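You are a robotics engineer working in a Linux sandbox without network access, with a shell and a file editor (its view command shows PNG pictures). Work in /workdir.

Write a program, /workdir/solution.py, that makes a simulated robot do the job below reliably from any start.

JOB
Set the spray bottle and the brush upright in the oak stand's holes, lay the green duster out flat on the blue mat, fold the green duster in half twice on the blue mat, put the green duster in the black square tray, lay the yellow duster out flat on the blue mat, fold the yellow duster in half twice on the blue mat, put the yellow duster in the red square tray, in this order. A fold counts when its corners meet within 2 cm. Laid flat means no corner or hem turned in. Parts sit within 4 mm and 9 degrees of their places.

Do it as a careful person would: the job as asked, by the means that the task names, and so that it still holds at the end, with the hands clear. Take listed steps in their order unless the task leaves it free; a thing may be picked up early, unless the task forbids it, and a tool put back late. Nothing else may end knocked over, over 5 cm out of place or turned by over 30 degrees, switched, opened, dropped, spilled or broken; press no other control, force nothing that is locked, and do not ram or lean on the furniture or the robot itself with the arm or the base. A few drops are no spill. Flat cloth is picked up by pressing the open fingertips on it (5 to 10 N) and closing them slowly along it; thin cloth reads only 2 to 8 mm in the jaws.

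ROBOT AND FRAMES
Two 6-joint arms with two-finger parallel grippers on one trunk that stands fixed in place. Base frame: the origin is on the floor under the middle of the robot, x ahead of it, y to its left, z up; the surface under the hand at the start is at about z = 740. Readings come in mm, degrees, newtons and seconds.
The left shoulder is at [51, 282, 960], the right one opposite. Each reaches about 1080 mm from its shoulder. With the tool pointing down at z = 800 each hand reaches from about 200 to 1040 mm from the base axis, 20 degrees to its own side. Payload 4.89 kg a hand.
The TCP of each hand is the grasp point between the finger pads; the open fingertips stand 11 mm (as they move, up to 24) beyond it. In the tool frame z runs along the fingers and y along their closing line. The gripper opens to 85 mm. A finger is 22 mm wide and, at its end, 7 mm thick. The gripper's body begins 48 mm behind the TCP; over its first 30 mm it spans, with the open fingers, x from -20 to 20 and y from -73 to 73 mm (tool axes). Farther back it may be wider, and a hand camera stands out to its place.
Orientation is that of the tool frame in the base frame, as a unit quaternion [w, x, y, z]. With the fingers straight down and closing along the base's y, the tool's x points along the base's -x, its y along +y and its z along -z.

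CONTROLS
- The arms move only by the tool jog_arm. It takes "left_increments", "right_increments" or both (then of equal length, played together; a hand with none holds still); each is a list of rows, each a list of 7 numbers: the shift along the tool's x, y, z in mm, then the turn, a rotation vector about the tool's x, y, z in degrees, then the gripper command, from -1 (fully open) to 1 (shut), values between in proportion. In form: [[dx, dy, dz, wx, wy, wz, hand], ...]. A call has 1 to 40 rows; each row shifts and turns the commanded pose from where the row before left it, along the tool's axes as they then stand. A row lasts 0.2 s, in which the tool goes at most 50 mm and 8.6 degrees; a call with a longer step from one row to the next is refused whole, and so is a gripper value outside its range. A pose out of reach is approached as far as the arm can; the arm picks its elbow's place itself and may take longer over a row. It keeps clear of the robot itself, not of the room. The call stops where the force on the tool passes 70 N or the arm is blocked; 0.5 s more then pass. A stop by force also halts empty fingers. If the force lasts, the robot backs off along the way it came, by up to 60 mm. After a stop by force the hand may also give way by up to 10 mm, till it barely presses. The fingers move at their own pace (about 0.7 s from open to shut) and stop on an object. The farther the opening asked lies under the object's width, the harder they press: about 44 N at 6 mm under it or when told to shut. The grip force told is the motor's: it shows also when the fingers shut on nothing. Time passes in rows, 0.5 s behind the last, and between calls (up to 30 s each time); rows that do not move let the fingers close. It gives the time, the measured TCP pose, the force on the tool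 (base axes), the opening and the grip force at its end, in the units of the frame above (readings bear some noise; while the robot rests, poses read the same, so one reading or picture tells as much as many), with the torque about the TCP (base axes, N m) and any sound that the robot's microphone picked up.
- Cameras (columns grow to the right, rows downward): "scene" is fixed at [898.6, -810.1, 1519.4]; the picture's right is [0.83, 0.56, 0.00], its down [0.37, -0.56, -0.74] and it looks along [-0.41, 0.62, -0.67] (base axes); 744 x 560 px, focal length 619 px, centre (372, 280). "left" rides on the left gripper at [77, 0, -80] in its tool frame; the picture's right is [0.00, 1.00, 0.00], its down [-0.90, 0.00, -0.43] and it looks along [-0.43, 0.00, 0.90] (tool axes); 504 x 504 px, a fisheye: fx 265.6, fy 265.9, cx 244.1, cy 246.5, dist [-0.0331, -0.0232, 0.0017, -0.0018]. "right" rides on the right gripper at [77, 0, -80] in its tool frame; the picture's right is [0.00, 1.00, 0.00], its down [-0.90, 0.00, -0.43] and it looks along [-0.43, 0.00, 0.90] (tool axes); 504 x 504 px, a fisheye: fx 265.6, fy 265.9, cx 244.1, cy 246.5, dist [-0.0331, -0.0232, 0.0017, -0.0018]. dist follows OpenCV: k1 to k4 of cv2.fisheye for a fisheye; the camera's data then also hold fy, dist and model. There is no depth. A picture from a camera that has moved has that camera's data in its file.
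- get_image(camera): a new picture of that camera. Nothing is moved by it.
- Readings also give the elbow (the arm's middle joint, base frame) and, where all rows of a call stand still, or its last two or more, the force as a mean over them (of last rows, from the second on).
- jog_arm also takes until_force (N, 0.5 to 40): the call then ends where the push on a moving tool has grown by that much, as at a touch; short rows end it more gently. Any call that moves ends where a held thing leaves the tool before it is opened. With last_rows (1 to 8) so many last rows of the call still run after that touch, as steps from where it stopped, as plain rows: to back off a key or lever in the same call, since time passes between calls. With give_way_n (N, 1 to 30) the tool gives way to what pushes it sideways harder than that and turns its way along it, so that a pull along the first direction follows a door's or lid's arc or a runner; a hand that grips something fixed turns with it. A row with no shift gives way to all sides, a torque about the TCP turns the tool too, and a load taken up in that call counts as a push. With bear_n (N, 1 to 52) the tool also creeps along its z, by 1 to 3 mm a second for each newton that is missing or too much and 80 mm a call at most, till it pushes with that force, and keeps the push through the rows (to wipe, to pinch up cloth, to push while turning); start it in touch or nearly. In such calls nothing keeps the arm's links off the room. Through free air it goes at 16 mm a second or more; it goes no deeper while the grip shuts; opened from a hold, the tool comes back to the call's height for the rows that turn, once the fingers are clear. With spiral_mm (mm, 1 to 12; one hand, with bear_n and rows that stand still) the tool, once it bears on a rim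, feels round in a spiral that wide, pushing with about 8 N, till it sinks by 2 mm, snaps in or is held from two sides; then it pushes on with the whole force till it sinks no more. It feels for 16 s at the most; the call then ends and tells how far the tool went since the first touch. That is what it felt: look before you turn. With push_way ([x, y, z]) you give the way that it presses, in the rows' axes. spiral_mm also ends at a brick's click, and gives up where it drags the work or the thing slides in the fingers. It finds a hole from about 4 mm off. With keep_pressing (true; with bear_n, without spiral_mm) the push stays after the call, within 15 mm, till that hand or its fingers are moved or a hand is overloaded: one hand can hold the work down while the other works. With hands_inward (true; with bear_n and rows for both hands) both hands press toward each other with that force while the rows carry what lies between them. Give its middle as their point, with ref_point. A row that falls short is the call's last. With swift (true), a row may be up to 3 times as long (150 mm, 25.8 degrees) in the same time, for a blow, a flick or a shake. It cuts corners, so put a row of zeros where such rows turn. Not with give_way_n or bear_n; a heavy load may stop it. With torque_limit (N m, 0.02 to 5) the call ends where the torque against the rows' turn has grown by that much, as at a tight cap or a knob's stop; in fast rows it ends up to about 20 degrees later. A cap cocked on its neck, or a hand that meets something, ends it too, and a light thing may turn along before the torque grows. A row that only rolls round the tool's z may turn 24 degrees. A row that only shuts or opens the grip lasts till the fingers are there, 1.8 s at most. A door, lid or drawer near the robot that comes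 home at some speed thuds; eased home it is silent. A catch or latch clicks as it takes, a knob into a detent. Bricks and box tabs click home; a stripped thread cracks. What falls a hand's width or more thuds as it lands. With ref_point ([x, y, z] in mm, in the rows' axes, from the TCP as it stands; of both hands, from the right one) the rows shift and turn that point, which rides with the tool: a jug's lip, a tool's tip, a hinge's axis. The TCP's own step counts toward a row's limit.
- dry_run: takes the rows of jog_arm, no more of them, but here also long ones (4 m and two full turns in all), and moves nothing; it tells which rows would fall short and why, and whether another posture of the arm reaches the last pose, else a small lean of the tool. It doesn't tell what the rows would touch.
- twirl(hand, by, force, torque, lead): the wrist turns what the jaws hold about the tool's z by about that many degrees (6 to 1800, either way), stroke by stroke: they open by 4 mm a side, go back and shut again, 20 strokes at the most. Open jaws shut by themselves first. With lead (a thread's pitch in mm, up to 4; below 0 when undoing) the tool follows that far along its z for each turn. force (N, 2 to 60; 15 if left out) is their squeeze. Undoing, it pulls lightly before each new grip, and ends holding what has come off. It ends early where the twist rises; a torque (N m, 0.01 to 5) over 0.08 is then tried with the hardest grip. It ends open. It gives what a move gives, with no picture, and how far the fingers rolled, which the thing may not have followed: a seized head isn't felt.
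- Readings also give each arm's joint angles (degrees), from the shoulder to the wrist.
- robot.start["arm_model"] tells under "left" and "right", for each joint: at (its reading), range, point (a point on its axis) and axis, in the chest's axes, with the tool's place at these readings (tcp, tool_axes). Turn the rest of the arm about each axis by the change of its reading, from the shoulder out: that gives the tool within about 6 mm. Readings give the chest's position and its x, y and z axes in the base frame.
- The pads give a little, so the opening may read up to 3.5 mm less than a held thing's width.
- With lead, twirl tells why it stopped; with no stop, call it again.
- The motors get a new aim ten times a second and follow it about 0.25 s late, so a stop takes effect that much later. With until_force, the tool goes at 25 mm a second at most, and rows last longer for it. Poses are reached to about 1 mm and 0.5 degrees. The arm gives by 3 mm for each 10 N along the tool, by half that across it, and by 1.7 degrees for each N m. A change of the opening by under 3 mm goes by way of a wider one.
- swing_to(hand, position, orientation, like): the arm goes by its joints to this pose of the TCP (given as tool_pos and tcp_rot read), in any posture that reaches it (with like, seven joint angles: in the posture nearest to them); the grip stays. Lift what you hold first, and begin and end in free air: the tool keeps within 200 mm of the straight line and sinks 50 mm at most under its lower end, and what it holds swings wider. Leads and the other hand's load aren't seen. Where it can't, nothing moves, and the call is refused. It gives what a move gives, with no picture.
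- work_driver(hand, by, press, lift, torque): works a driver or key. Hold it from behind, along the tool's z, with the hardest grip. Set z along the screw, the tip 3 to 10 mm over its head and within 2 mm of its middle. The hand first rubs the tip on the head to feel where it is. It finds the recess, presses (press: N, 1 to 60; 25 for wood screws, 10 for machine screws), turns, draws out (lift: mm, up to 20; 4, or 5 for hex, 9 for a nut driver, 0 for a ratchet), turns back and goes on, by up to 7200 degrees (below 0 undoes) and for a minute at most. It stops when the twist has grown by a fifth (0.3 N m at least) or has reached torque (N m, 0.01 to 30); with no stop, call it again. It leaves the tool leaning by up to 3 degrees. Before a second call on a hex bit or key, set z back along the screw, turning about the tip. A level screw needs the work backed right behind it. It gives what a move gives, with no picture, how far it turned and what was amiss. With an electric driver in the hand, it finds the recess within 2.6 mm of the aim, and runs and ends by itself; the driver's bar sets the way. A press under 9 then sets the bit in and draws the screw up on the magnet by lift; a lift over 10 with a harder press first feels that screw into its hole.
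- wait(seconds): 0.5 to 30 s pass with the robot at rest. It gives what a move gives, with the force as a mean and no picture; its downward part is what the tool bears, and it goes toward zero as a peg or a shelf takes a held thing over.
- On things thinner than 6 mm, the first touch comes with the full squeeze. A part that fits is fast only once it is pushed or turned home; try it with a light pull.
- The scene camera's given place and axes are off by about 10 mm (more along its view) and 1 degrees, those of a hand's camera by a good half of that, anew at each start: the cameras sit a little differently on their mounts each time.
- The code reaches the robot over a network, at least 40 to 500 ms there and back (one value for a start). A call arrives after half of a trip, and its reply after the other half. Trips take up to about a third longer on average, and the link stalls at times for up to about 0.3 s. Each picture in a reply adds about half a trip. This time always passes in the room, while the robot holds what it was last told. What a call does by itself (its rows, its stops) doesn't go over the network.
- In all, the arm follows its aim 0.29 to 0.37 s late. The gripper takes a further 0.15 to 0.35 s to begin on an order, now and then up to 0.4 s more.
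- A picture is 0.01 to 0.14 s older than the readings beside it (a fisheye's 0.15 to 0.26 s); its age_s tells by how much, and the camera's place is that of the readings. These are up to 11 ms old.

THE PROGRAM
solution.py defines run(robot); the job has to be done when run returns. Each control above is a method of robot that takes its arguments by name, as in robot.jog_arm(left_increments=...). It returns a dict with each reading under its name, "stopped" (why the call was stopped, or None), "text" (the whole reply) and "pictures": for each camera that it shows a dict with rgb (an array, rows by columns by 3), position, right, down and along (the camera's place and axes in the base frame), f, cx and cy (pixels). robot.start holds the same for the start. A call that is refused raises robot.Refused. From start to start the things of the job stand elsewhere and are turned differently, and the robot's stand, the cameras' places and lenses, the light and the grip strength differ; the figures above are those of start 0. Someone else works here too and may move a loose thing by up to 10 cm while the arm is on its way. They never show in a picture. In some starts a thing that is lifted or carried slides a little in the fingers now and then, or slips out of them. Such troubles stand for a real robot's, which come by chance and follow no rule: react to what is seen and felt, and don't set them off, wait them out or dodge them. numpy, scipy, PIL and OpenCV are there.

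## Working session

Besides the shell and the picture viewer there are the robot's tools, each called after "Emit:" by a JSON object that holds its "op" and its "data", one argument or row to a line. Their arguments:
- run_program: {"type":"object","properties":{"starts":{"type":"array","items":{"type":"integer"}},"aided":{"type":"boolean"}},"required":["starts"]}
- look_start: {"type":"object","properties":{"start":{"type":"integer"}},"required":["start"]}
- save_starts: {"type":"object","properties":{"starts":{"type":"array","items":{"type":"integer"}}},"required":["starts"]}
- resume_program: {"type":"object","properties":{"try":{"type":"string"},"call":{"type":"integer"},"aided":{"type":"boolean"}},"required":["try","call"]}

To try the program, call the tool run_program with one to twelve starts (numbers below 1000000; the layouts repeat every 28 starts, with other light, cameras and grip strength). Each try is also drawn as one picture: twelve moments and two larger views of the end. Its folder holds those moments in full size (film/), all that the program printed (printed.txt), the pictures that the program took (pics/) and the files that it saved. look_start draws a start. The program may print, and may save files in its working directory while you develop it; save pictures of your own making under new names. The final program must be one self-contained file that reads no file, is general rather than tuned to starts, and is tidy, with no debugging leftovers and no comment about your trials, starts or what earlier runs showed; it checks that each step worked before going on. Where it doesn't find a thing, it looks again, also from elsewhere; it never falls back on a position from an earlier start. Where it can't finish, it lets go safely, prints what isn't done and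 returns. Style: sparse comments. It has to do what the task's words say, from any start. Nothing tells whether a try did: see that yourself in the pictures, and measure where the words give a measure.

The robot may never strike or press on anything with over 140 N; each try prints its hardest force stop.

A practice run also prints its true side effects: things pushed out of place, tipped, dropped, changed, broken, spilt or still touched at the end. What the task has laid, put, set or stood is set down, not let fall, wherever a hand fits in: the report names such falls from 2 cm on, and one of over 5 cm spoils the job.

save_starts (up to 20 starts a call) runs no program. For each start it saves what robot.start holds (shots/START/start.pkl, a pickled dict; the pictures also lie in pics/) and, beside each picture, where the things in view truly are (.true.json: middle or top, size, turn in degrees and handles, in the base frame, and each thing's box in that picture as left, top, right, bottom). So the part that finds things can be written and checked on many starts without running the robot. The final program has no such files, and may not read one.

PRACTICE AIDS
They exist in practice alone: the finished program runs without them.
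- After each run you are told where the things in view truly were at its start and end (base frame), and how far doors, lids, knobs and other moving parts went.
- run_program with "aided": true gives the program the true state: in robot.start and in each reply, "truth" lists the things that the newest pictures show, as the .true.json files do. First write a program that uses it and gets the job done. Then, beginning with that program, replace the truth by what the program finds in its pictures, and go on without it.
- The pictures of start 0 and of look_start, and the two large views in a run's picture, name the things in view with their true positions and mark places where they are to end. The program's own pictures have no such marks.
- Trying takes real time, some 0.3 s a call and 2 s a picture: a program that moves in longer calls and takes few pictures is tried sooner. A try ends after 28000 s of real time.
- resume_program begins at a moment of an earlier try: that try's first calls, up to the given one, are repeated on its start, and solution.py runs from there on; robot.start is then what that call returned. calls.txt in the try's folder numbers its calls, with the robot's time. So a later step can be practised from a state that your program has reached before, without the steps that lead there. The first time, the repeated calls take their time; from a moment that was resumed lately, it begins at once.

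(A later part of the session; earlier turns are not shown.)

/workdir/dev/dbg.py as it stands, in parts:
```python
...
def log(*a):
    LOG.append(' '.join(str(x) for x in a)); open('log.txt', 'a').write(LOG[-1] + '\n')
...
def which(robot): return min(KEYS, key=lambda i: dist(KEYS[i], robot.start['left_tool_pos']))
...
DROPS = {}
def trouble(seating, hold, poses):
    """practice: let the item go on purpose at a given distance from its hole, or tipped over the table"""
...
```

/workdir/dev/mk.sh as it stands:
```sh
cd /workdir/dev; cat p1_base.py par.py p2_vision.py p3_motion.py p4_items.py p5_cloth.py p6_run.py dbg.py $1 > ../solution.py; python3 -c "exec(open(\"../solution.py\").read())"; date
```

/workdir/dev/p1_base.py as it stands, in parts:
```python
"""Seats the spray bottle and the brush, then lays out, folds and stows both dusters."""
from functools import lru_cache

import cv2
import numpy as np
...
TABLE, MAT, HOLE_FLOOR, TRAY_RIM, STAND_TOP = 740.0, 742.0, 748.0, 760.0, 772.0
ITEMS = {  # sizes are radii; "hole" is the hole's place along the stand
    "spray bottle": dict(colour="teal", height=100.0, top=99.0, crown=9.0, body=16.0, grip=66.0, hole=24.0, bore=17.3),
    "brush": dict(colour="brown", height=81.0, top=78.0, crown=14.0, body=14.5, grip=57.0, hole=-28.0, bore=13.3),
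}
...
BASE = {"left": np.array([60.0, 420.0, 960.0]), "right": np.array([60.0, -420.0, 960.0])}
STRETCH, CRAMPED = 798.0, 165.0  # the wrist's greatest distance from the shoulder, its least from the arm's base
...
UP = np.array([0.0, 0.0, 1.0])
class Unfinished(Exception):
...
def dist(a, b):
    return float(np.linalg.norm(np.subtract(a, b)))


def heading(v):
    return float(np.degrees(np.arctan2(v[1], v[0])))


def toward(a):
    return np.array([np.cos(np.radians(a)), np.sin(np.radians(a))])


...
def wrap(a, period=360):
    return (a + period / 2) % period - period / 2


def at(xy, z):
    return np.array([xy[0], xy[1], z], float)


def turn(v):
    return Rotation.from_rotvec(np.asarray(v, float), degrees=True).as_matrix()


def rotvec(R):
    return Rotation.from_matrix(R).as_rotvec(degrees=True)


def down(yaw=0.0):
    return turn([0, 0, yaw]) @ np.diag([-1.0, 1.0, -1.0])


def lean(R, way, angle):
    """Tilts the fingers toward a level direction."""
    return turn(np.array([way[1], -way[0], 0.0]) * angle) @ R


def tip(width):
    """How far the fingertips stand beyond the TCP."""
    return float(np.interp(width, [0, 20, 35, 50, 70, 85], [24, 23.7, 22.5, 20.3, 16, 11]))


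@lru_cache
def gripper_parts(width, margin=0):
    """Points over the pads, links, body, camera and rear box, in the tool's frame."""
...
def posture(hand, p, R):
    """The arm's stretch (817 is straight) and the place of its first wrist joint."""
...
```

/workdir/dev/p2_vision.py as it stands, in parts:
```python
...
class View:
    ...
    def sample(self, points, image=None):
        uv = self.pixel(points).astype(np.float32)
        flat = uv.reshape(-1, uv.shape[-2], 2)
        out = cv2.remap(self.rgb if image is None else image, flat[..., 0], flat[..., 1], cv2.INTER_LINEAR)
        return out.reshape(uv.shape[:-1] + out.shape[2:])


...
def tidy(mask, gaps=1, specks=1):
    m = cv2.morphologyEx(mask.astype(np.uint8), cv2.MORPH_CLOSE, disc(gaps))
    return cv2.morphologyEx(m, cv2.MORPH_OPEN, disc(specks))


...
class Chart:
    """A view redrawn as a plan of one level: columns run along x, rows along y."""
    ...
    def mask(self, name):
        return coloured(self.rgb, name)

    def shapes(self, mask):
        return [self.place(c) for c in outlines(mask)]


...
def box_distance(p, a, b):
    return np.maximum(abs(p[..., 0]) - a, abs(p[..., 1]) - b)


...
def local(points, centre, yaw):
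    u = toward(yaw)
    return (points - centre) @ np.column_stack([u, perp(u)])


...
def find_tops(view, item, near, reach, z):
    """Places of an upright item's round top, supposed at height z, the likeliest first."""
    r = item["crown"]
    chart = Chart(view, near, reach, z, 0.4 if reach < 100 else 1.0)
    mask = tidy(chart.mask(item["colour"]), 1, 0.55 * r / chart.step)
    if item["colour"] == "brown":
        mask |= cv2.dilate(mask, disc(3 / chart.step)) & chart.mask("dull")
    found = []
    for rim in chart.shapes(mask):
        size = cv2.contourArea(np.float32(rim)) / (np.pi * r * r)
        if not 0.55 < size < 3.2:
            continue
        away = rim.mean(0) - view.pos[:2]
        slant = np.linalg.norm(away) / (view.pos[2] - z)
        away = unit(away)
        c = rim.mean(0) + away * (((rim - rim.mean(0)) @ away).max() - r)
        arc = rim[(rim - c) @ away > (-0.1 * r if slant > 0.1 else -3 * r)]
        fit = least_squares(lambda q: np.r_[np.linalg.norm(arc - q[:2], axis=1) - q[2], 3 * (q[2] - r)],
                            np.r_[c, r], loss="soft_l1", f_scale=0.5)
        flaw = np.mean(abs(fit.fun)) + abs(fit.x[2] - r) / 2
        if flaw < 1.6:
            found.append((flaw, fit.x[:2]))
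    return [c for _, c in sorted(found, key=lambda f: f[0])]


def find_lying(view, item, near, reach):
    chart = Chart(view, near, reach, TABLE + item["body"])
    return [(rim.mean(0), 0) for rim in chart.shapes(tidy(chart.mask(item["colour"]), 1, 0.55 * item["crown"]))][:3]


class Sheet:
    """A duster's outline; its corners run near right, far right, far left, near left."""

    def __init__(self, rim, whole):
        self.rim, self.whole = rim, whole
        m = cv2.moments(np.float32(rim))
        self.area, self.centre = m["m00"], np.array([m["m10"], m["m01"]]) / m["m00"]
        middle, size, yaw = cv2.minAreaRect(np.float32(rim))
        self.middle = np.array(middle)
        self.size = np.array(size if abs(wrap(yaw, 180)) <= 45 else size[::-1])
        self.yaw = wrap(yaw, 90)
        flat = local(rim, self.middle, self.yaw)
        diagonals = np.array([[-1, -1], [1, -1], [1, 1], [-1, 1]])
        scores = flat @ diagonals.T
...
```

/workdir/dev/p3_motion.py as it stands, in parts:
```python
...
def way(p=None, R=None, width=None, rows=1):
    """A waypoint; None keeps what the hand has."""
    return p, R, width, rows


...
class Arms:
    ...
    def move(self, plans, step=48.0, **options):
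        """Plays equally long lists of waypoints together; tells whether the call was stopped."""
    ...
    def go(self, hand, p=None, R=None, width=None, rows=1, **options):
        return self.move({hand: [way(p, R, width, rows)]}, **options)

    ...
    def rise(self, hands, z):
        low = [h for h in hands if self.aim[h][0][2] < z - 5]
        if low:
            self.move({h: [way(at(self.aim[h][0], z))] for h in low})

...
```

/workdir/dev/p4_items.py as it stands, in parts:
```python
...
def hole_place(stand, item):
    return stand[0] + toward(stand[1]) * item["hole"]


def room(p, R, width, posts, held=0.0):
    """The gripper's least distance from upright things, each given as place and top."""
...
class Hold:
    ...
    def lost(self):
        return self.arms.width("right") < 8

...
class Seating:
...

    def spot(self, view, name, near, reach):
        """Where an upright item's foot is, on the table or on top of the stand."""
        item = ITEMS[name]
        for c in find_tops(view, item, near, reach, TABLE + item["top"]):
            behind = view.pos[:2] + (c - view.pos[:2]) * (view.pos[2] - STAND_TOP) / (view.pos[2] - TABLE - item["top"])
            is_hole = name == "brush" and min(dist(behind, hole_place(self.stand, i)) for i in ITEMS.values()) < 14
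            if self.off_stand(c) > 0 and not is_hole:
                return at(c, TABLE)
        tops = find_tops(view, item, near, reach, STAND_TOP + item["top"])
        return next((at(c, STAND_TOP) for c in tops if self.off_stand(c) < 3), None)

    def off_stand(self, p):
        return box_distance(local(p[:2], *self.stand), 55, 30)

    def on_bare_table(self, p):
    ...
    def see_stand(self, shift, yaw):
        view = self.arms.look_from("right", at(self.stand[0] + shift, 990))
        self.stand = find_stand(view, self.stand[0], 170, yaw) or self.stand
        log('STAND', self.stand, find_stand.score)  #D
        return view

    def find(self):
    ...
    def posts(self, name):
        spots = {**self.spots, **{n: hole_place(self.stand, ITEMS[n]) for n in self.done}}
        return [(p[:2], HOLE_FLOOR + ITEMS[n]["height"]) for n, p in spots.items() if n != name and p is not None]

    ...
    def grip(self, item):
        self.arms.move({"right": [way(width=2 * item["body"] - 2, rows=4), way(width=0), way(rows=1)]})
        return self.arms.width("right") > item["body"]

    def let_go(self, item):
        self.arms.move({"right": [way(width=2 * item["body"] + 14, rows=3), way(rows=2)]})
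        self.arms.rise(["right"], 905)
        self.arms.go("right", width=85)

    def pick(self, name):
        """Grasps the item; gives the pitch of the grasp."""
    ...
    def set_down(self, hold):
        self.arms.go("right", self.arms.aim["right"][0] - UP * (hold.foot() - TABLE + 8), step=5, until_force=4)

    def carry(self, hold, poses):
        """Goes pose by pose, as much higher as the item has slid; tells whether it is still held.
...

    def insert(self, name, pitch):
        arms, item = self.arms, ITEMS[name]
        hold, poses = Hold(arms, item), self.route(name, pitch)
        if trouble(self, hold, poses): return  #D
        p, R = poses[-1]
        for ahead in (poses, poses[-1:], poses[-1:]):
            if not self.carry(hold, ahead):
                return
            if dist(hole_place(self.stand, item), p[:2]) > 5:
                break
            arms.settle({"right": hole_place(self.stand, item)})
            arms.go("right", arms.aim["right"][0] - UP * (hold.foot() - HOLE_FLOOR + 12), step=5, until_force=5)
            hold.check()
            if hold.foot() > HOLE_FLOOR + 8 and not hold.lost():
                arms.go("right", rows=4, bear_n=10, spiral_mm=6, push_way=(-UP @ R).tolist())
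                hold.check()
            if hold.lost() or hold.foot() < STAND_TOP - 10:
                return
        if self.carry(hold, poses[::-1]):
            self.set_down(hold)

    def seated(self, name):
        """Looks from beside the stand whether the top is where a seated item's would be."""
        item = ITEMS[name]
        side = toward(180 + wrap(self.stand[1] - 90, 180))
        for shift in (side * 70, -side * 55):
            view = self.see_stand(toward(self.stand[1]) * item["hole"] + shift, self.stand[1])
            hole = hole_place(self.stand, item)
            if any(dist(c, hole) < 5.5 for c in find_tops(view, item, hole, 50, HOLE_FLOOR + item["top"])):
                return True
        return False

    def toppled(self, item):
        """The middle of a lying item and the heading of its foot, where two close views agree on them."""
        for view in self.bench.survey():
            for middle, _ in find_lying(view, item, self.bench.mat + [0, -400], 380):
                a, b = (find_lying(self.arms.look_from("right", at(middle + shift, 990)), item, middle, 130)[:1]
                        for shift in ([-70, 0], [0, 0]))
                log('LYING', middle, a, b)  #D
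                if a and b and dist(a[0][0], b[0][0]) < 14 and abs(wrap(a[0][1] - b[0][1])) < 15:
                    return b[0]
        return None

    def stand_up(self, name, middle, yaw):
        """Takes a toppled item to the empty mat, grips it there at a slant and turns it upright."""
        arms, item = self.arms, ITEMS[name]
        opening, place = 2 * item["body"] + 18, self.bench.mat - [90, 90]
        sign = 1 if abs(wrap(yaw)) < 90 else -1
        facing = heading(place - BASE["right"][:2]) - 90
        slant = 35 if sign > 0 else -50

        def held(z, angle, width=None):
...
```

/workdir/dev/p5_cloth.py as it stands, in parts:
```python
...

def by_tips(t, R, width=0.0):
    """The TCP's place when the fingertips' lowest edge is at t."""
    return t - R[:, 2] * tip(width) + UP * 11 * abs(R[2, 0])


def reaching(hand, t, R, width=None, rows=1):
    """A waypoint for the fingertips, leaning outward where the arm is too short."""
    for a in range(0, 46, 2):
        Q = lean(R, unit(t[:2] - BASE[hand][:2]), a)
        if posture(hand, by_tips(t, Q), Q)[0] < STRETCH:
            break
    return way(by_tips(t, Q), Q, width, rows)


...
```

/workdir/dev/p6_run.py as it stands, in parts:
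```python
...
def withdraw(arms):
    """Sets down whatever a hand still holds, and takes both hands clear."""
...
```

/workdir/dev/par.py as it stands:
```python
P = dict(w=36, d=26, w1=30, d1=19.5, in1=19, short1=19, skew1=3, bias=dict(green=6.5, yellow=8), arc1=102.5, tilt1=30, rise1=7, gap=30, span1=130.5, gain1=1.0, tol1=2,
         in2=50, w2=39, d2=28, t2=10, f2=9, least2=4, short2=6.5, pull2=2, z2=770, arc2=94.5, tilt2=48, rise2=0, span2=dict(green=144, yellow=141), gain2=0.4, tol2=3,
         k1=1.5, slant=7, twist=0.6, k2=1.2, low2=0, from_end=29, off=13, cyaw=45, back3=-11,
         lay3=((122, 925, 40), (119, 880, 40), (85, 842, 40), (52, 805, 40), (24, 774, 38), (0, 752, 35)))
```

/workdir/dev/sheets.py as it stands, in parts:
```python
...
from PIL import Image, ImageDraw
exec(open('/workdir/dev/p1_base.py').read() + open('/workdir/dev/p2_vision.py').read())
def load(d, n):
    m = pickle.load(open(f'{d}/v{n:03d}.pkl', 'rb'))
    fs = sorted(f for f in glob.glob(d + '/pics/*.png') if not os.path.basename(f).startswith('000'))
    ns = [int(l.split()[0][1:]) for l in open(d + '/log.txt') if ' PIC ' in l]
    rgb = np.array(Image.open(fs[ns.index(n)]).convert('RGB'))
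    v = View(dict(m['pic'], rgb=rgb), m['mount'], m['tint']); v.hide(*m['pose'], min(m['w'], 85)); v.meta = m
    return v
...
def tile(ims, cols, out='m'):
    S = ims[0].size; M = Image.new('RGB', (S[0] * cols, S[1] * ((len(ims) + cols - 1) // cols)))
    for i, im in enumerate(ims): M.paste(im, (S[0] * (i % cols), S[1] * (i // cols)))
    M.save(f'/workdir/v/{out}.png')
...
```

```bash
cd /workdir/dev; for s in 4 5; do echo == $s; sed -n '/DROPPED/,$p' ../runs/051_start$s/log.txt | grep -v 'PIC\|settle' | cut -c1-120 | head -22; done; cat > ly.py <<'E'
from sheets import *
ims=[]
for s,c in ((0,(628,-370)),(6,(830,-388)),(1,(742,-368)),(3,(784,-385)),(7,(685,-456)),(4,(586,-542))):
    d=f'/workdir/runs/051_start{s}'; L=open(d+'/log.txt').read(); L=L[L.index('DROPPED'):].split('\n')
    ns=[int(l.split()[0][1:]) for l in L if ' PIC ' in l]; vs=[load(d,n) for n in ns]
    best=min(vs,key=lambda v:dist(v.pos,at(c,980)))
    for v in (vs[0],best):
        ch=Chart(v,c,100,755,200/300); ims.append(Image.fromarray(np.uint8((ch.rgb*0.85).clip(0,1)*255)[:300,:300]))
tile(ims[::2]+ims[1::2],6)
E
python3 ly.py
```

```text
== 4
DROPPED spray bottle off 18
#49 t=77.7 let_go:730<seat:899  | r [585.4, -542.3, 905.2] F[0.1, 1.2, -0.3] w46.5  
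#50 t=79.4 let_go:732<seat:899  | r [585.4, -542.3, 905.2] F[0.0, -0.3, -0.9] w84.8  
#51 t=81.0 look_from:530<see_stand:692<seated:843<seat:900  | r [587.7, -494.9, 909.3] F[-0.2, 0.5, 0.4] w84.8  
STAND (array([ 582.6, -510.7]), np.float64(237.55040606795316)) 0.8453651666641235
#53 t=83.2 look_from:530<see_stand:692<seated:843<seat:900  | r [693.4, -561.1, 909.9] F[-0.3, 0.3, 0.4] w84.8  
STAND (array([ 583.6, -510.8]), np.float64(237.59850290051926)) 0.6746774315834045
#55 t=85.8 look_from:530<survey:586<find:701<seat:894  | r [631.0, -436.1, 1049.4] F[0.5, -0.4, 1.6] w84.8  
#57 t=88.6 look_from:530<see_stand:692<find:710<seat:894  | r [634.9, -511.2, 909.1] F[0.3, 0.2, -0.8] w84.8  
STAND (array([ 583.2, -510.4]), np.float64(237.653720886525)) 0.7828753590583801
#59 t=90.7 look_from:530<pick:737<seat:896  | r [646.5, -558.8, 903.5] F[0.7, 0.7, -0.3] w84.8  
SPOT [ 586.2 -541.8  772. ]
#61 t=92.9 pick:747<seat:896  | r [586.7, -542.9, 907.7] F[0.7, 1.6, 0.4] w54.2  
SPOT [ 609.4 -545.5  740. ]
#63 t=94.8 pick:747<seat:896  | r [609.7, -547.5, 874.7] F[-0.2, 0.4, 0.5] w54.2  
SPOT [ 586.2 -541.3  772. ]
#65 t=96.8 pick:747<seat:896  | r [586.8, -543.0, 907.4] F[0.0, 0.2, -0.3] w54.2  
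SPOT [ 609.2 -545.8  740. ]
#67 t=98.7 pick:747<seat:896  | r [609.1, -547.6, 875.1] F[-0.4, -0.5, -0.6] w54.2  
#69 t=101.0 let_go:730<seat:899  | r [609.0, -547.6, 875.1] F[-0.6, 0.4, 0.0] w46.0  
#70 t=102.0 rise:536<let_go:731<seat:899  | r [609.0, -547.8, 904.6] F[0.8, 0.5, 0.6] w46.5  
#71 t=103.7 let_go:732<seat:899  | r [609.1, -547.8, 904.5] F[0.3, 0.1, 1.3] w85.1  
== 5
DROPPED brush off 16
#80 t=110.5 let_go:730<seat:899  | r [577.4, -469.7, 904.9] F[0.6, 0.5, 0.2] w43.1  
#81 t=113.0 let_go:732<seat:899  | r [577.4, -469.7, 904.9] F[-0.1, -0.8, 0.4] w84.9  
#82 t=116.3 look_from:530<see_stand:692<seated:843<seat:900  | r [569.5, -461.8, 910.1] F[1.1, 0.7, -0.2] w84.9  
STAND (array([ 558.6, -496.6]), np.float64(264.5468551057091)) 0.6681035757064819
#84 t=118.3 look_from:530<see_stand:692<seated:843<seat:900  | r [692.4, -473.3, 909.1] F[0.2, -0.9, 0.1] w84.9  
STAND (array([ 560.9, -496.8]), np.float64(265.099968793003)) 0.5048888921737671
#86 t=120.5 look_from:530<survey:586<find:701<seat:894  | r [631.4, -436.1, 1050.6] F[-0.7, 0.7, 0.7] w84.9  
#88 t=122.9 look_from:530<see_stand:692<find:710<seat:894  | r [612.1, -495.4, 909.7] F[0.3, 0.5, -0.6] w84.9  
STAND (array([ 559.2, -496.1]), np.float64(264.9424037254168)) 0.6075080037117004
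#90 t=124.5 look_from:530<pick:737<seat:896  | r [631.9, -468.4, 904.0] F[0.2, 0.1, -0.4] w84.9  
SPOT [ 576.2 -469.3  772. ]
#92 t=127.5 pick:747<seat:896  | r [577.0, -469.0, 888.7] F[-0.6, -0.3, -0.3] w51.1  
SPOT [ 575.7 -470.2  772. ]
#94 t=130.8 pick:752<seat:896 {'until_force': 5} | r [576.2, -468.6, 829.1] F[0.0, -0.2, 0.0] w51.1  
#96 t=135.1 grip:726<pick:755<seat:896  | r [576.1, -470.2, 828.8] F[0.3, -0.3, -0.5] w26.7  
#98 t=137.4 carry:797<insert:823<seat:898  | r [575.7, -469.9, 844.8] F[-0.2, 0.8, 0.7] w26.7  
HOLD 0.0 0.98 26.7
#100 t=142.0 carry:797<insert:823<seat:898  | r [562.3, -468.1, 844.5] F[0.9, -0.8, 0.1] w26.7  
HOLD 1.0 0.8 26.7
#102 t=143.8 carry:797<insert:823<seat:898  | r [562.2, -468.2, 842.4] F[0.4, 0.6, 0.4] w26.7  
HOLD 2.0 0.8 26.7
```

View /workdir/v/m.png

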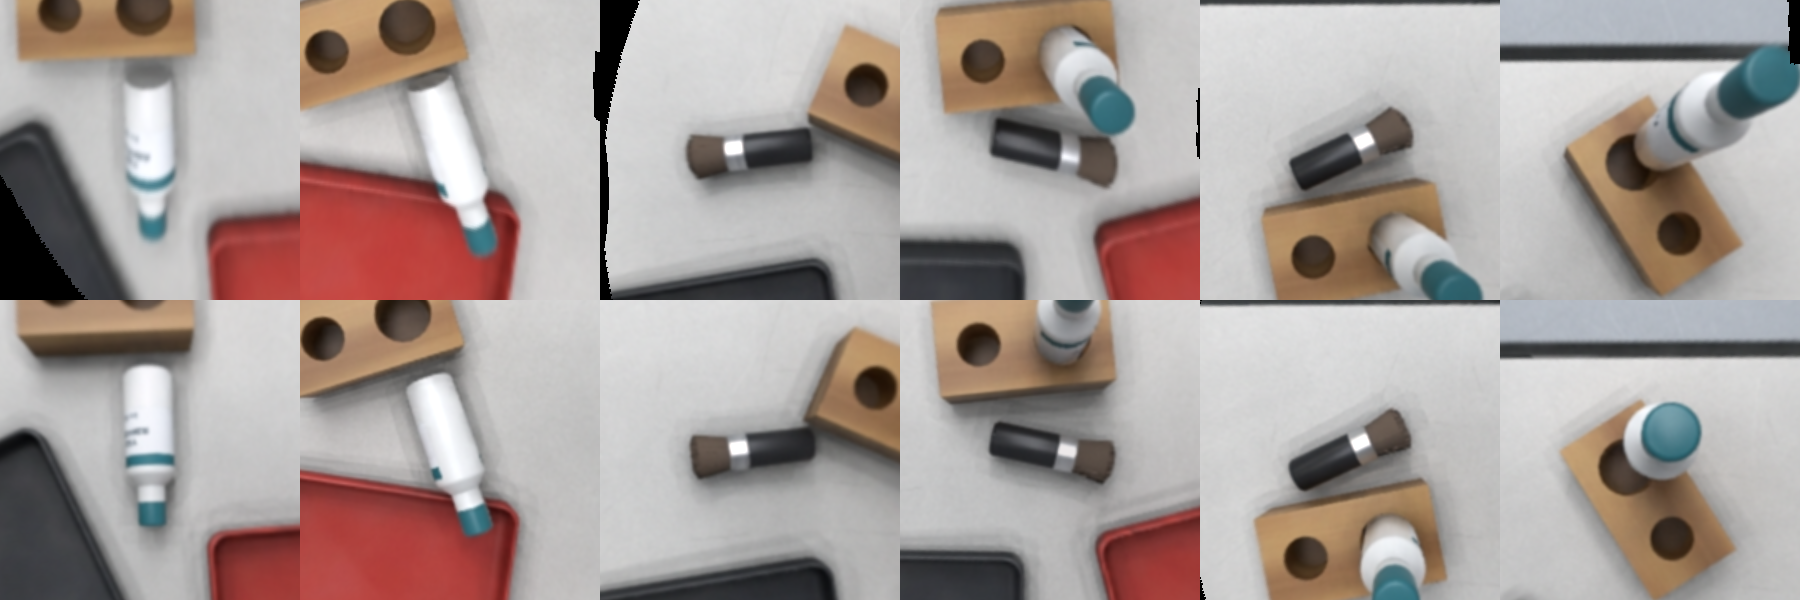

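```bash
cd /workdir/dev; python3 - <<'E'
def rep(a,b):
    global s
    assert s.count(a)==1,(s.count(a),a)
    s=s.replace(a,b)
s=open('p1_base.py').read()
i=s.index("ITEMS = {"); j=s.index("TRAYS =")
s=s[:i]+'''ITEMS = {  # crown, body and bore are radii; hole is the place along the stand; shade weighs the shank against the table
    "spray bottle": dict(colour="teal", shade=12.0, height=100.0, top=99.0, head=91.0, grip=66.0,
                         crown=9.0, body=16.0, bore=17.3, hole=24.0),
    "brush": dict(colour="brown", shade=-2.0, height=81.0, top=78.0, head=68.0, grip=57.0,
                  crown=14.0, body=14.5, bore=13.3, hole=-28.0),
}
'''+s[j:]
rep('''@lru_cache
''','''def by_tips(t, R, width=0.0):
    """The TCP's place when the fingertips' lowest edge is at t."""
    return t - R[:, 2] * tip(width) + UP * 11 * abs(R[2, 0])


@lru_cache
''')
open('p1_base.py','w').write(s)
s=open('p5_cloth.py').read()
i=s.index("def by_tips"); j=s.index("def reaching"); s=s[:i]+s[j:]
open('p5_cloth.py','w').write(s)

s=open('p2_vision.py').read()
rep('''"""Places of an upright item's round top, supposed at height z, the likeliest first."""''','''"""Misfits and places of an upright item's round top, supposed at height z."""''')
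rep("    return [c for _, c in sorted(found, key=lambda f: f[0])]","    return found")
i=s.index("def find_lying"); j=s.index("class Sheet")
s=s[:i]+'''def find_lying(view, item, near, reach):
    """Middles and foot headings of a toppled item: a coloured head with a shank that stands out on both sides."""
    r, z = item["body"], TABLE + item["body"]
    chart, found = Chart(view, near, reach, z), []
    strip = np.stack(np.meshgrid(np.linspace(28, item["head"] - 6, 12), [-r - 5, 7 - r, 0, r - 7, r + 5], 0), -1)[:, :, 0]
    strips = np.array([strip @ turn([0, 0, -yaw]) for yaw in range(0, 360, 2)])
    for rim in chart.shapes(tidy(chart.mask(item["colour"]), 1, 0.55 * item["crown"])):
        shade = (item["shade"] * np.log(view.sample(at(rim.mean(0), z) + strips) + 0.05)).min(-1)
        contrast = np.clip(shade[:, 1:4].min(1, keepdims=True) - shade[:, ::4], -1, 1).mean((1, 2))
        best = np.argmax(sum(np.roll(contrast, k) for k in range(-4, 5)))
        find_lying.log.append((rim.mean(0).round().tolist(), round(float(contrast[best]), 2)))  #D
        if contrast[best] > 0.65 and np.ptp(rim, axis=0).max() < 40:
            found.append((rim.mean(0) + toward(2 * best) * (item["head"] - 42), 2.0 * best))
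    return found
find_lying.log = []  #D


'''+s[j:]
open('p2_vision.py','w').write(s)

s=open('p4_items.py').read()
i=s.index("    def spot(self, view, name, near, reach):"); j=s.index("    def off_stand")
s=s[:i]+'''    def spot(self, view, name, near, reach):
        """Where an upright item's foot is, on the table or on top of the stand."""
        item, found = ITEMS[name], []
        for flaw, c in find_tops(view, item, near, reach, TABLE + item["top"]):
            behind = view.pos[:2] + (c - view.pos[:2]) * (view.pos[2] - STAND_TOP) / (view.pos[2] - TABLE - item["top"])
            is_hole = name == "brush" and min(dist(behind, hole_place(self.stand, i)) for i in ITEMS.values()) < 14
            if self.off_stand(c) > 0 and not is_hole:
                found.append((flaw, at(c, TABLE)))
        for flaw, c in find_tops(view, item, near, reach, STAND_TOP + item["top"]):
            if self.off_stand(c) < 3:
                found.append((flaw + 0.3, at(c, STAND_TOP)))
        return min(found, key=lambda f: f[0])[1] if found else None

'''+s[j:]
rep("return box_distance(local(p[:2], *self.stand), 55, 30)","return box_distance(local(p[..., :2], *self.stand), 55, 30)")
rep('''    def insert(self, name, pitch):
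''','''    def insert(self, name, pitch):
        """Tells whether the item was felt to go into its hole."""
''')
rep('''            if not self.carry(hold, ahead):
                return
''','''            if not self.carry(hold, ahead):
                return False
''')
rep("if trouble(self, hold, poses): return  #D","if trouble(self, hold, poses): return False  #D")
rep('''STAND_TOP - 10:
                return
        if self.carry(hold, poses[::-1]):
            self.set_down(hold)
''','''STAND_TOP - 10:
                return not hold.lost()
        if self.carry(hold, poses[::-1]):
            self.set_down(hold)
        return False
''')
i=s.index("    def seated(self, name):"); j=s.index("    def toppled")
s=s[:i]+'''    def sightings(self, item):
        """From either side of the stand: whether the top is where a seated item's would be."""
        side = toward(180 + wrap(self.stand[1] - 90, 180))
        for shift in (side * 70, -side * 55):
            view = self.see_stand(toward(self.stand[1]) * item["hole"] + shift, self.stand[1])
            hole = hole_place(self.stand, item)
            log('SIGHT', [(round(f, 1), round(dist(c, hole), 1)) for f, c in find_tops(view, item, hole, 50, HOLE_FLOOR + item["top"])])  #D
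            yield any(dist(c, hole) < 5.5 for _, c in find_tops(view, item, hole, 50, HOLE_FLOOR + item["top"]))

'''+s[j:]
i=s.index("    def stand_up(self")
s=s[:i]+'''    def pick_lying(self, name, middle, yaw):
        arms, item, options = self.arms, ITEMS[name], []
        opening = 2 * item["body"] + 12
        for pitch, roll in product((0, 10, 20, 30), (0, -16, 16)):
            R = lean(lean(down(yaw), toward(yaw), pitch), toward(yaw + 90), roll)
            parts = np.vstack(gripper_parts(opening)) @ R.T
            p = at(middle, TABLE + item["body"]) + R[:, 2] * (parts[:, 2].min() + item["body"] - 1.5) / -R[2, 2]
            gap = min(room(p, R, opening, self.posts(name)), np.maximum(self.off_stand(p + parts), (p + parts)[:, 2] - STAND_TOP).min())
            options.append((min(gap, 4) - (pitch + abs(roll)) / 8 - max(posture("right", p + UP * 60, R)[0], STRETCH), p, R))
        _, p, R = max(options, key=lambda o: o[0])
        log('LYPICK', _ + STRETCH, p, rotvec(R @ down(yaw).T))  #D
        arms.move({"right": [way(at(p, 905), R, opening), way(p - R[:, 2] * 70), way(rows=2)]})
        if arms.go("right", p, step=15, until_force=5):
            arms.go("right", arms.aim["right"][0] + UP * 3)
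        return self.grip(item)

    def stand_up(self, name, middle, yaw):
        """Lays a toppled item on the empty mat, grips it there at a slant and turns it upright."""
        arms, item, place = self.arms, ITEMS[name], self.bench.mat - [90, 90]
        facing = heading(place - BASE["right"][:2]) - 90
        lying, upright = (35, -55) if abs(wrap(yaw)) < 90 else (-50, 40)

        def held(z, slant, rows=1):
            R = lean(down(facing), toward(facing), slant)
            return way(by_tips(at(place, MAT + z), R, 30), R, rows=rows)

        if self.pick_lying(name, middle, yaw if lying > 0 else yaw + 180):
            arms.rise(["right"], 890)
            arms.move({"right": [held(125, 0), held(45, 0), way(rows=2)]}, step=30)
            arms.move({"right": [held(0, 0)]}, step=5, until_force=4)
            arms.go("right", width=2 * item["body"] + 8, rows=4)
            arms.move({"right": [held(7, 0), held(7, lying), held(3, lying), way(rows=2)]})
            if self.grip(item):
                arms.move({"right": [held(25, lying, 3), held(60, upright), way(rows=3)]})
                arms.move({"right": [held(15, upright)]}, step=5, until_force=4)
        self.let_go(item)

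    def seat(self, name):
        item = ITEMS[name]
        for _ in range(8):
            self.find()
            try:
                pitch = None if self.spots[name] is None else self.pick(name)
                felt = pitch is not None and self.insert(name, pitch)
                self.let_go(item)
                if (any if felt else all)(self.sightings(item)):
                    self.done.append(name)
                    self.bench.stand = self.stand
                    return
                lying = pitch is None and self.toppled(item)
                if lying:
                    self.stand_up(name, *lying)
            except Blocked as e:
                log('BLOCKED', e)  #D
                withdraw(self.arms)
        raise Unfinished(f"the {name} is not in its hole")

'''
open('p4_items.py','w').write(s)
s=open('p1_base.py').read()
rep("from functools import lru_cache\n","from functools import lru_cache\nfrom itertools import product\n")
open('p1_base.py','w').write(s)
E
cat > ly2.py <<'E'
from sheets import *
for s,name,c in ((0,'spray bottle',(628,-370)),(6,'spray bottle',(830,-388)),(1,'brush',(742,-368)),(3,'brush',(784,-385)),(7,'brush',(685,-456))):
    d=f'/workdir/runs/051_start{s}'; L=open(d+'/log.txt').read(); L=L[L.index('DROPPED'):].split('\n'); print('==',s,c)
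    for l in [l for l in L if ' PIC ' in l][1:11:2]+[l for l in L if ' PIC ' in l][-2:]:
        v=load(d,int(l.split()[0][1:])); find_lying.log=[]; r=find_lying(v,ITEMS[name],c,380 if 'survey' in l else 130)
        print(v.pos.round(), [(m.round().tolist(),int(y)) for m,y in r], [x[1] for x in find_lying.log])
E
python3 ly2.py
```

```text
== 0 (628, -370)
[ 631. -419.  995.] [([639.0, -276.0], 78)] [0.94]
[ 640. -439. 1103.] [([639.0, -277.0], 78)] [0.88]
[ 440. -518. 1083.] [([634.0, -276.0], 82)] [0.96]
[ 578. -472.  991.] [([639.0, -274.0], 80)] [0.99]
[ 630. -420.  995.] [([639.0, -276.0], 78)] [0.95]
[ 564. -329.  996.] [([638.0, -279.0], 80)] [0.76]
[ 635. -328.  993.] [([638.0, -279.0], 80)] [0.85]
== 6 (830, -388)
[ 814. -422.  996.] [([831.0, -388.0], 252)] [1.0]
[ 686. -432. 1106.] [([835.0, -390.0], 250)] [0.81]
[ 483. -511. 1086.] [] []
[ 748. -469.  998.] [([837.0, -384.0], 252)] [1.0]
[ 815. -423.  997.] [([832.0, -389.0], 252)] [1.0]
[ 788. -344.  994.] [([833.0, -396.0], 252)] [0.98]
[ 857. -344.  997.] [([828.0, -396.0], 252)] [1.0]
== 1 (742, -368)
[ 832. -453.  987.] [([738.0, -368.0], 354)] [0.88, 0.46]
[ 826. -383. 1096.] [([739.0, -366.0], 356)] [0.96, 0.48]
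[ 631. -462. 1076.] [([741.0, -368.0], 352)] [0.92]
[ 673. -381.  981.] [([741.0, -367.0], 354)] [0.95]
[ 834. -451.  987.] [([738.0, -368.0], 354)] [0.88, 0.46]
[ 641. -361.  987.] [([741.0, -367.0], 356)] [0.85]
[ 710. -361.  986.] [([741.0, -366.0], 356), ([846.0, -397.0], 212)] [0.98, 0.67]
== 3 (784, -385)
[ 742. -400.  995.] [([789.0, -383.0], 190)] [0.9, 0.23]
[ 739. -455.  996.] [] [0.56, 0.24]
[ 730. -523.  993.] [] [0.63]
[ 657. -389. 1137.] [([789.0, -383.0], 190)] [0.87, 0.26]
[ 813. -381.  995.] [([787.0, -383.0], 190)] [0.97]
[ 740. -380.  996.] [([789.0, -382.0], 190)] [0.79]
[ 813. -381.  995.] [([787.0, -383.0], 190)] [0.97]
== 7 (685, -456)
[ 670. -342.  978.] [([691.0, -456.0], 150)] [0.83, 0.26]
[ 784. -441. 1089.] [([688.0, -454.0], 152)] [0.98]
[ 705. -466.  974.] [([687.0, -455.0], 154)] [0.97]
[ 671. -342.  980.] [([690.0, -456.0], 150)] [0.84, 0.29]
[ 643. -472.  979.] [([689.0, -457.0], 154)] [0.78]
[ 643. -472.  979.] [([689.0, -457.0], 154)] [0.78]
[ 713. -472.  980.] [([687.0, -456.0], 154)] [0.96]
```

```bash
cd /workdir/dev; python3 - <<'E'
s=open('p2_vision.py').read()
i=s.index("    for rim in chart.shapes(tidy(chart.mask(item[\"colour\"]), 1, 0.55 * item[\"crown\"])):"); j=s.index("        best = np.argmax(sum(np.roll")
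s=s[:i]+'''
    def shade(rgb):
        return (item["shade"] * np.log(rgb + 0.05)).min(-1)

    for rim in chart.shapes(tidy(chart.mask(item["colour"]), 1, 0.55 * item["crown"])):
        shades = shade(view.sample(at(rim.mean(0), z) + strips))
        shank, table = shades[:, 1:4].min(1), shade(np.percentile(chart.rgb[chart.seen], 60, axis=0))
        contrast = np.clip([shank - shades[:, 0], shank - shades[:, 4], shades[:, 2] - table], -1, 1).mean((0, 2))
'''+s[j:]
open('p2_vision.py','w').write(s)
E
python3 ly2.py; cat > m_t.py <<'E'

def setup(robot):
    k = which(robot); P.update(items=1)
    plan = {0: ('spray bottle', 'off', 36), 1: ('brush', 'off', 34), 3: ('brush', 'tip', 200), 4: ('spray bottle', 'off', 18), 
            6: ('spray bottle', 'off', 40), 7: ('brush', 'off', 37)}.get(k)
    if plan: DROPS[plan[0]] = [plan[1:]]
E
sh mk.sh m_t.py
```

```text
== 0 (628, -370)
[ 631. -419.  995.] [([639.0, -276.0], 78)] [0.7]
[ 640. -439. 1103.] [] [0.65]
[ 440. -518. 1083.] [([634.0, -276.0], 82)] [0.97]
[ 578. -472.  991.] [([639.0, -274.0], 80)] [0.86]
[ 630. -420.  995.] [([639.0, -276.0], 78)] [0.72]
[ 564. -329.  996.] [] [0.36]
[ 635. -328.  993.] [] [0.59]
== 6 (830, -388)
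[ 814. -422.  996.] [([831.0, -388.0], 252)] [1.0]
[ 686. -432. 1106.] [([835.0, -390.0], 250)] [0.88]
[ 483. -511. 1086.] [] []
[ 748. -469.  998.] [([837.0, -384.0], 252)] [1.0]
[ 815. -423.  997.] [([832.0, -389.0], 252)] [1.0]
[ 788. -344.  994.] [([831.0, -396.0], 250)] [0.95]
[ 857. -344.  997.] [([828.0, -396.0], 252)] [0.98]
== 1 (742, -368)
[ 832. -453.  987.] [([738.0, -368.0], 354)] [0.92, 0.53]
[ 826. -383. 1096.] [([739.0, -366.0], 356)] [0.97, 0.59]
[ 631. -462. 1076.] [([741.0, -368.0], 352)] [0.92]
[ 673. -381.  981.] [([741.0, -367.0], 354)] [0.96]
[ 834. -451.  987.] [([738.0, -368.0], 354)] [0.92, 0.53]
[ 641. -361.  987.] [([741.0, -367.0], 356)] [0.88]
[ 710. -361.  986.] [([741.0, -366.0], 356), ([846.0, -397.0], 212)] [0.99, 0.75]
== 3 (784, -385)
[ 742. -400.  995.] [([789.0, -383.0], 190)] [0.93, 0.46]
[ 739. -455.  996.] [([790.0, -383.0], 192)] [0.71, 0.45]
[ 730. -523.  993.] [([791.0, -384.0], 194)] [0.76]
[ 657. -389. 1137.] [([789.0, -383.0], 190)] [0.91, 0.46]
[ 813. -381.  995.] [([787.0, -383.0], 190)] [0.98]
[ 740. -380.  996.] [([789.0, -382.0], 190)] [0.86]
[ 813. -381.  995.] [([787.0, -383.0], 190)] [0.98]
== 7 (685, -456)
[ 670. -342.  978.] [([691.0, -456.0], 150)] [0.89, 0.43]
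[ 784. -441. 1089.] [([688.0, -454.0], 152)] [0.99]
[ 705. -466.  974.] [([687.0, -455.0], 154)] [0.98]
[ 671. -342.  980.] [([690.0, -456.0], 150)] [0.9, 0.41]
[ 643. -472.  979.] [([689.0, -457.0], 154)] [0.86]
[ 643. -472.  979.] [([689.0, -457.0], 154)] [0.86]
[ 713. -472.  980.] [([687.0, -456.0], 154)] [0.97]
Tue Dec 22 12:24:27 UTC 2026
```

```bash
cd /workdir/dev && ls -la && cat mk.sh par.py && wc -l p1_base.py p2_vision.py p3_motion.py p4_items.py p5_cloth.py p6_run.py dbg.py m_*.py; ls /workdir/runs | tail -20
```

```text
total 572
drwxr-xr-x 2 agent agent  4096 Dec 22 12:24 .
drwxr-xr-x 8 agent agent  4096 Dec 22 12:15 ..
-rw-r--r-- 1 agent agent  1844 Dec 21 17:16 cal.pkl
-rw-r--r-- 1 agent agent   834 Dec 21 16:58 cam.py
-rw-r--r-- 1 agent agent   510 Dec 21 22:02 cl.sh
-rw-r--r-- 1 agent agent  1425 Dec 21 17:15 colstat.py
-rw-r--r-- 1 agent agent  1352 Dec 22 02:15 cor.py
-rw-r--r-- 1 agent agent  5672 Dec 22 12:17 dbg.py
-rw-r--r-- 1 agent agent  1000 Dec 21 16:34 e1.py
-rw-r--r-- 1 agent agent  1401 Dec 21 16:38 e2.py
-rw-r--r-- 1 agent agent  1958 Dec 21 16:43 e3.py
-rw-r--r-- 1 agent agent  1180 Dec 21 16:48 e4.py
-rw-r--r-- 1 agent agent  1152 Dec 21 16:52 e5.py
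-rw-r--r-- 1 agent agent   275 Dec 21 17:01 e6.py
-rw-r--r-- 1 agent agent  1863 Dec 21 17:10 e7.py
-rw-r--r-- 1 agent agent  1254 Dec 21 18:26 f2v.py
-rw-r--r-- 1 agent agent   466 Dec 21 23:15 held.py
-rw-r--r-- 1 agent agent  1177 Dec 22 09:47 hv.py
-rw-r--r-- 1 agent agent   740 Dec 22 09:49 hv2.py
-rw-r--r-- 1 agent agent  5952 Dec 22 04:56 lat.npy
-rw-r--r-- 1 agent agent  2192 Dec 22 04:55 lat.py
-rw-r--r-- 1 agent agent   700 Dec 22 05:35 lay.py
-rw-r--r-- 1 agent agent   402 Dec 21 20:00 lg.sh
-rw-r--r-- 1 agent agent  1285 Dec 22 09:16 lw.py
-rw-r--r-- 1 agent agent   544 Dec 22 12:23 ly.py
-rw-r--r-- 1 agent agent   603 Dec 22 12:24 ly2.py
-rw-r--r-- 1 agent agent    39 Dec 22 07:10 m_all.py
-rw-r--r-- 1 agent agent  1818 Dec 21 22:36 m_cloth.py
-rw-r--r-- 1 agent agent   790 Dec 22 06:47 m_dry.py
-rw-r--r-- 1 agent agent  2276 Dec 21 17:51 m_f1.py
-rw-r--r-- 1 agent agent   850 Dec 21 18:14 m_f2.py
-rw-r--r-- 1 agent agent    37 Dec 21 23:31 m_it.py
-rw-r--r-- 1 agent agent   477 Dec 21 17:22 m_items.py
-rw-r--r-- 1 agent agent  1014 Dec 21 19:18 m_loop.py
-rw-r--r-- 1 agent agent   475 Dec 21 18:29 m_sp.py
-rw-r--r-- 1 agent agent   304 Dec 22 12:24 m_t.py
-rw-r--r-- 1 agent agent    47 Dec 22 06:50 m_x.py
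-rw-r--r-- 1 agent agent  1150 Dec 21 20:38 m_x1.py
-rw-r--r-- 1 agent agent   184 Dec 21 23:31 mk.sh
-rw-r--r-- 1 agent agent  1025 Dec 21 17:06 mont.py
-rw-r--r-- 1 agent agent   655 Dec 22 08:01 nr.py
-rw-r--r-- 1 agent agent  1389 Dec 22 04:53 o2.py
-rw-r--r-- 1 agent agent  1768 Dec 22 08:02 o3.py
-rw-r--r-- 1 agent agent  1314 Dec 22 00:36 obl.py
-rw-r--r-- 1 agent agent 18047 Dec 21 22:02 old2_p5.py
-rw-r--r-- 1 agent agent 19353 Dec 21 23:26 old3_p5.py
-rw-r--r-- 1 agent agent 20925 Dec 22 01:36 old4_p5.py
-rw-r--r-- 1 agent agent 14301 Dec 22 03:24 old5_p4.py
-rw-r--r-- 1 agent agent 22249 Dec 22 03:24 old5_p5.py
-rw-r--r-- 1 agent agent 26488 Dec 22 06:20 old6_p5.py
-rw-r--r-- 1 agent agent  9307 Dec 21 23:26 old_p4.py
-rw-r--r-- 1 agent agent 11353 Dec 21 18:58 old_p5.py
-rw-r--r-- 1 agent agent  3883 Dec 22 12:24 p1_base.py
-rw-r--r-- 1 agent agent 15459 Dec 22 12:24 p2_vision.py
-rw-r--r-- 1 agent agent  4605 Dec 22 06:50 p3_motion.py
-rw-r--r-- 1 agent agent 18827 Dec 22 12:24 p4_items.py
-rw-r--r-- 1 agent agent 14620 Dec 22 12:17 p4_items_old.py
-rw-r--r-- 1 agent agent 26162 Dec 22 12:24 p5_cloth.py
-rw-r--r-- 1 agent agent  1379 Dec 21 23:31 p6_run.py
-rw-r--r-- 1 agent agent   538 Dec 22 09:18 par.py
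-rw-r--r-- 1 agent agent   557 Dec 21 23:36 raw.py
-rw-r--r-- 1 agent agent   510 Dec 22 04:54 seq.py
-rw-r--r-- 1 agent agent  2090 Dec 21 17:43 sheets.py
-rw-r--r-- 1 agent agent   616 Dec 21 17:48 shots.py
-rw-r--r-- 1 agent agent   832 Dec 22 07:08 st.py
-rw-r--r-- 1 agent agent   692 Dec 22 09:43 sv.py
-rw-r--r-- 1 agent agent   621 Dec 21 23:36 t_br.py
-rw-r--r-- 1 agent agent   451 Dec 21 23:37 t_br2.py
-rw-r--r-- 1 agent agent   703 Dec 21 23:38 t_br3.py
-rw-r--r-- 1 agent agent   705 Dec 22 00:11 t_br4.py
-rw-r--r-- 1 agent agent   705 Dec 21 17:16 t_cal.py
-rw-r--r-- 1 agent agent  1052 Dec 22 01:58 t_edge.py
-rw-r--r-- 1 agent agent   499 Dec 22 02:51 t_f2.py
-rw-r--r-- 1 agent agent  1844 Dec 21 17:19 t_find.py
-rw-r--r-- 1 agent agent  1030 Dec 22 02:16 t_flat.py
-rw-r--r-- 1 agent agent   759 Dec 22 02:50 t_in.py
-rw-r--r-- 1 agent agent   891 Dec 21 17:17 t_ortho.py
-rw-r--r-- 1 agent agent   722 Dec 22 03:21 t_raw.py
-rw-r--r-- 1 agent agent  1777 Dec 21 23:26 t_route.py
-rw-r--r-- 1 agent agent   750 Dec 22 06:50 t_sl.py
-rw-r--r-- 1 agent agent  1280 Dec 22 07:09 t_sl2.py
-rw-r--r-- 1 agent agent  1282 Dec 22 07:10 t_sl3.py
-rw-r--r-- 1 agent agent   843 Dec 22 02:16 t_st.py
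-rw-r--r-- 1 agent agent  1228 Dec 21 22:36 top.py
-rw-r--r-- 1 agent agent   580 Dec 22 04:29 tr2.py
-rw-r--r-- 1 agent agent  5378 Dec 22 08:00 tri.pkl
-rw-r--r-- 1 agent agent   901 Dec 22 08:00 tri.py
-rw-r--r-- 1 agent agent   675 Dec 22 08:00 tri2.py
-rw-r--r-- 1 agent agent 12728 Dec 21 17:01 xlib.py
cd /workdir/dev; cat p1_base.py par.py p2_vision.py p3_motion.py p4_items.py p5_cloth.py p6_run.py dbg.py $1 > ../solution.py; python3 -c "exec(open(\"../solution.py\").read())"; date

P = dict(w=36, d=26, w1=30, d1=19.5, in1=19, short1=19, skew1=3, bias=dict(green=6.5, yellow=8), arc1=102.5, tilt1=30, rise1=7, gap=30, span1=130.5, gain1=1.0, tol1=2,
         in2=50, w2=39, d2=28, t2=10, f2=9, least2=4, short2=6.5, pull2=2, z2=770, arc2=94.5, tilt2=48, rise2=0, span2=dict(green=144, yellow=141), gain2=0.4, tol2=3,
         k1=1.5, slant=7, twist=0.6, k2=1.2, low2=0, from_end=29, off=13, cyaw=45, back3=-11,
         lay3=((122, 925, 40), (119, 880, 40), (85, 842, 40), (52, 805, 40), (24, 774, 38), (0, 752, 35)))

  114 p1_base.py
  344 p2_vision.py
  105 p3_motion.py
  374 p4_items.py
  476 p5_cloth.py
   34 p6_run.py
   98 dbg.py
    2 m_all.py
   39 m_cloth.py
   16 m_dry.py
   36 m_f1.py
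   17 m_f2.py
    2 m_it.py
   13 m_items.py
   21 m_loop.py
   14 m_sp.py
    6 m_t.py
    2 m_x.py
   26 m_x1.py
 1739 total
050_start58
050_start62
050_start64
050_start66
050_start67
050_start69
050_start70
050_start71
050_start72
050_start75
051_start0
051_start1
051_start2
051_start3
051_start4
051_start5
051_start6
051_start69
051_start7
051_start8
```

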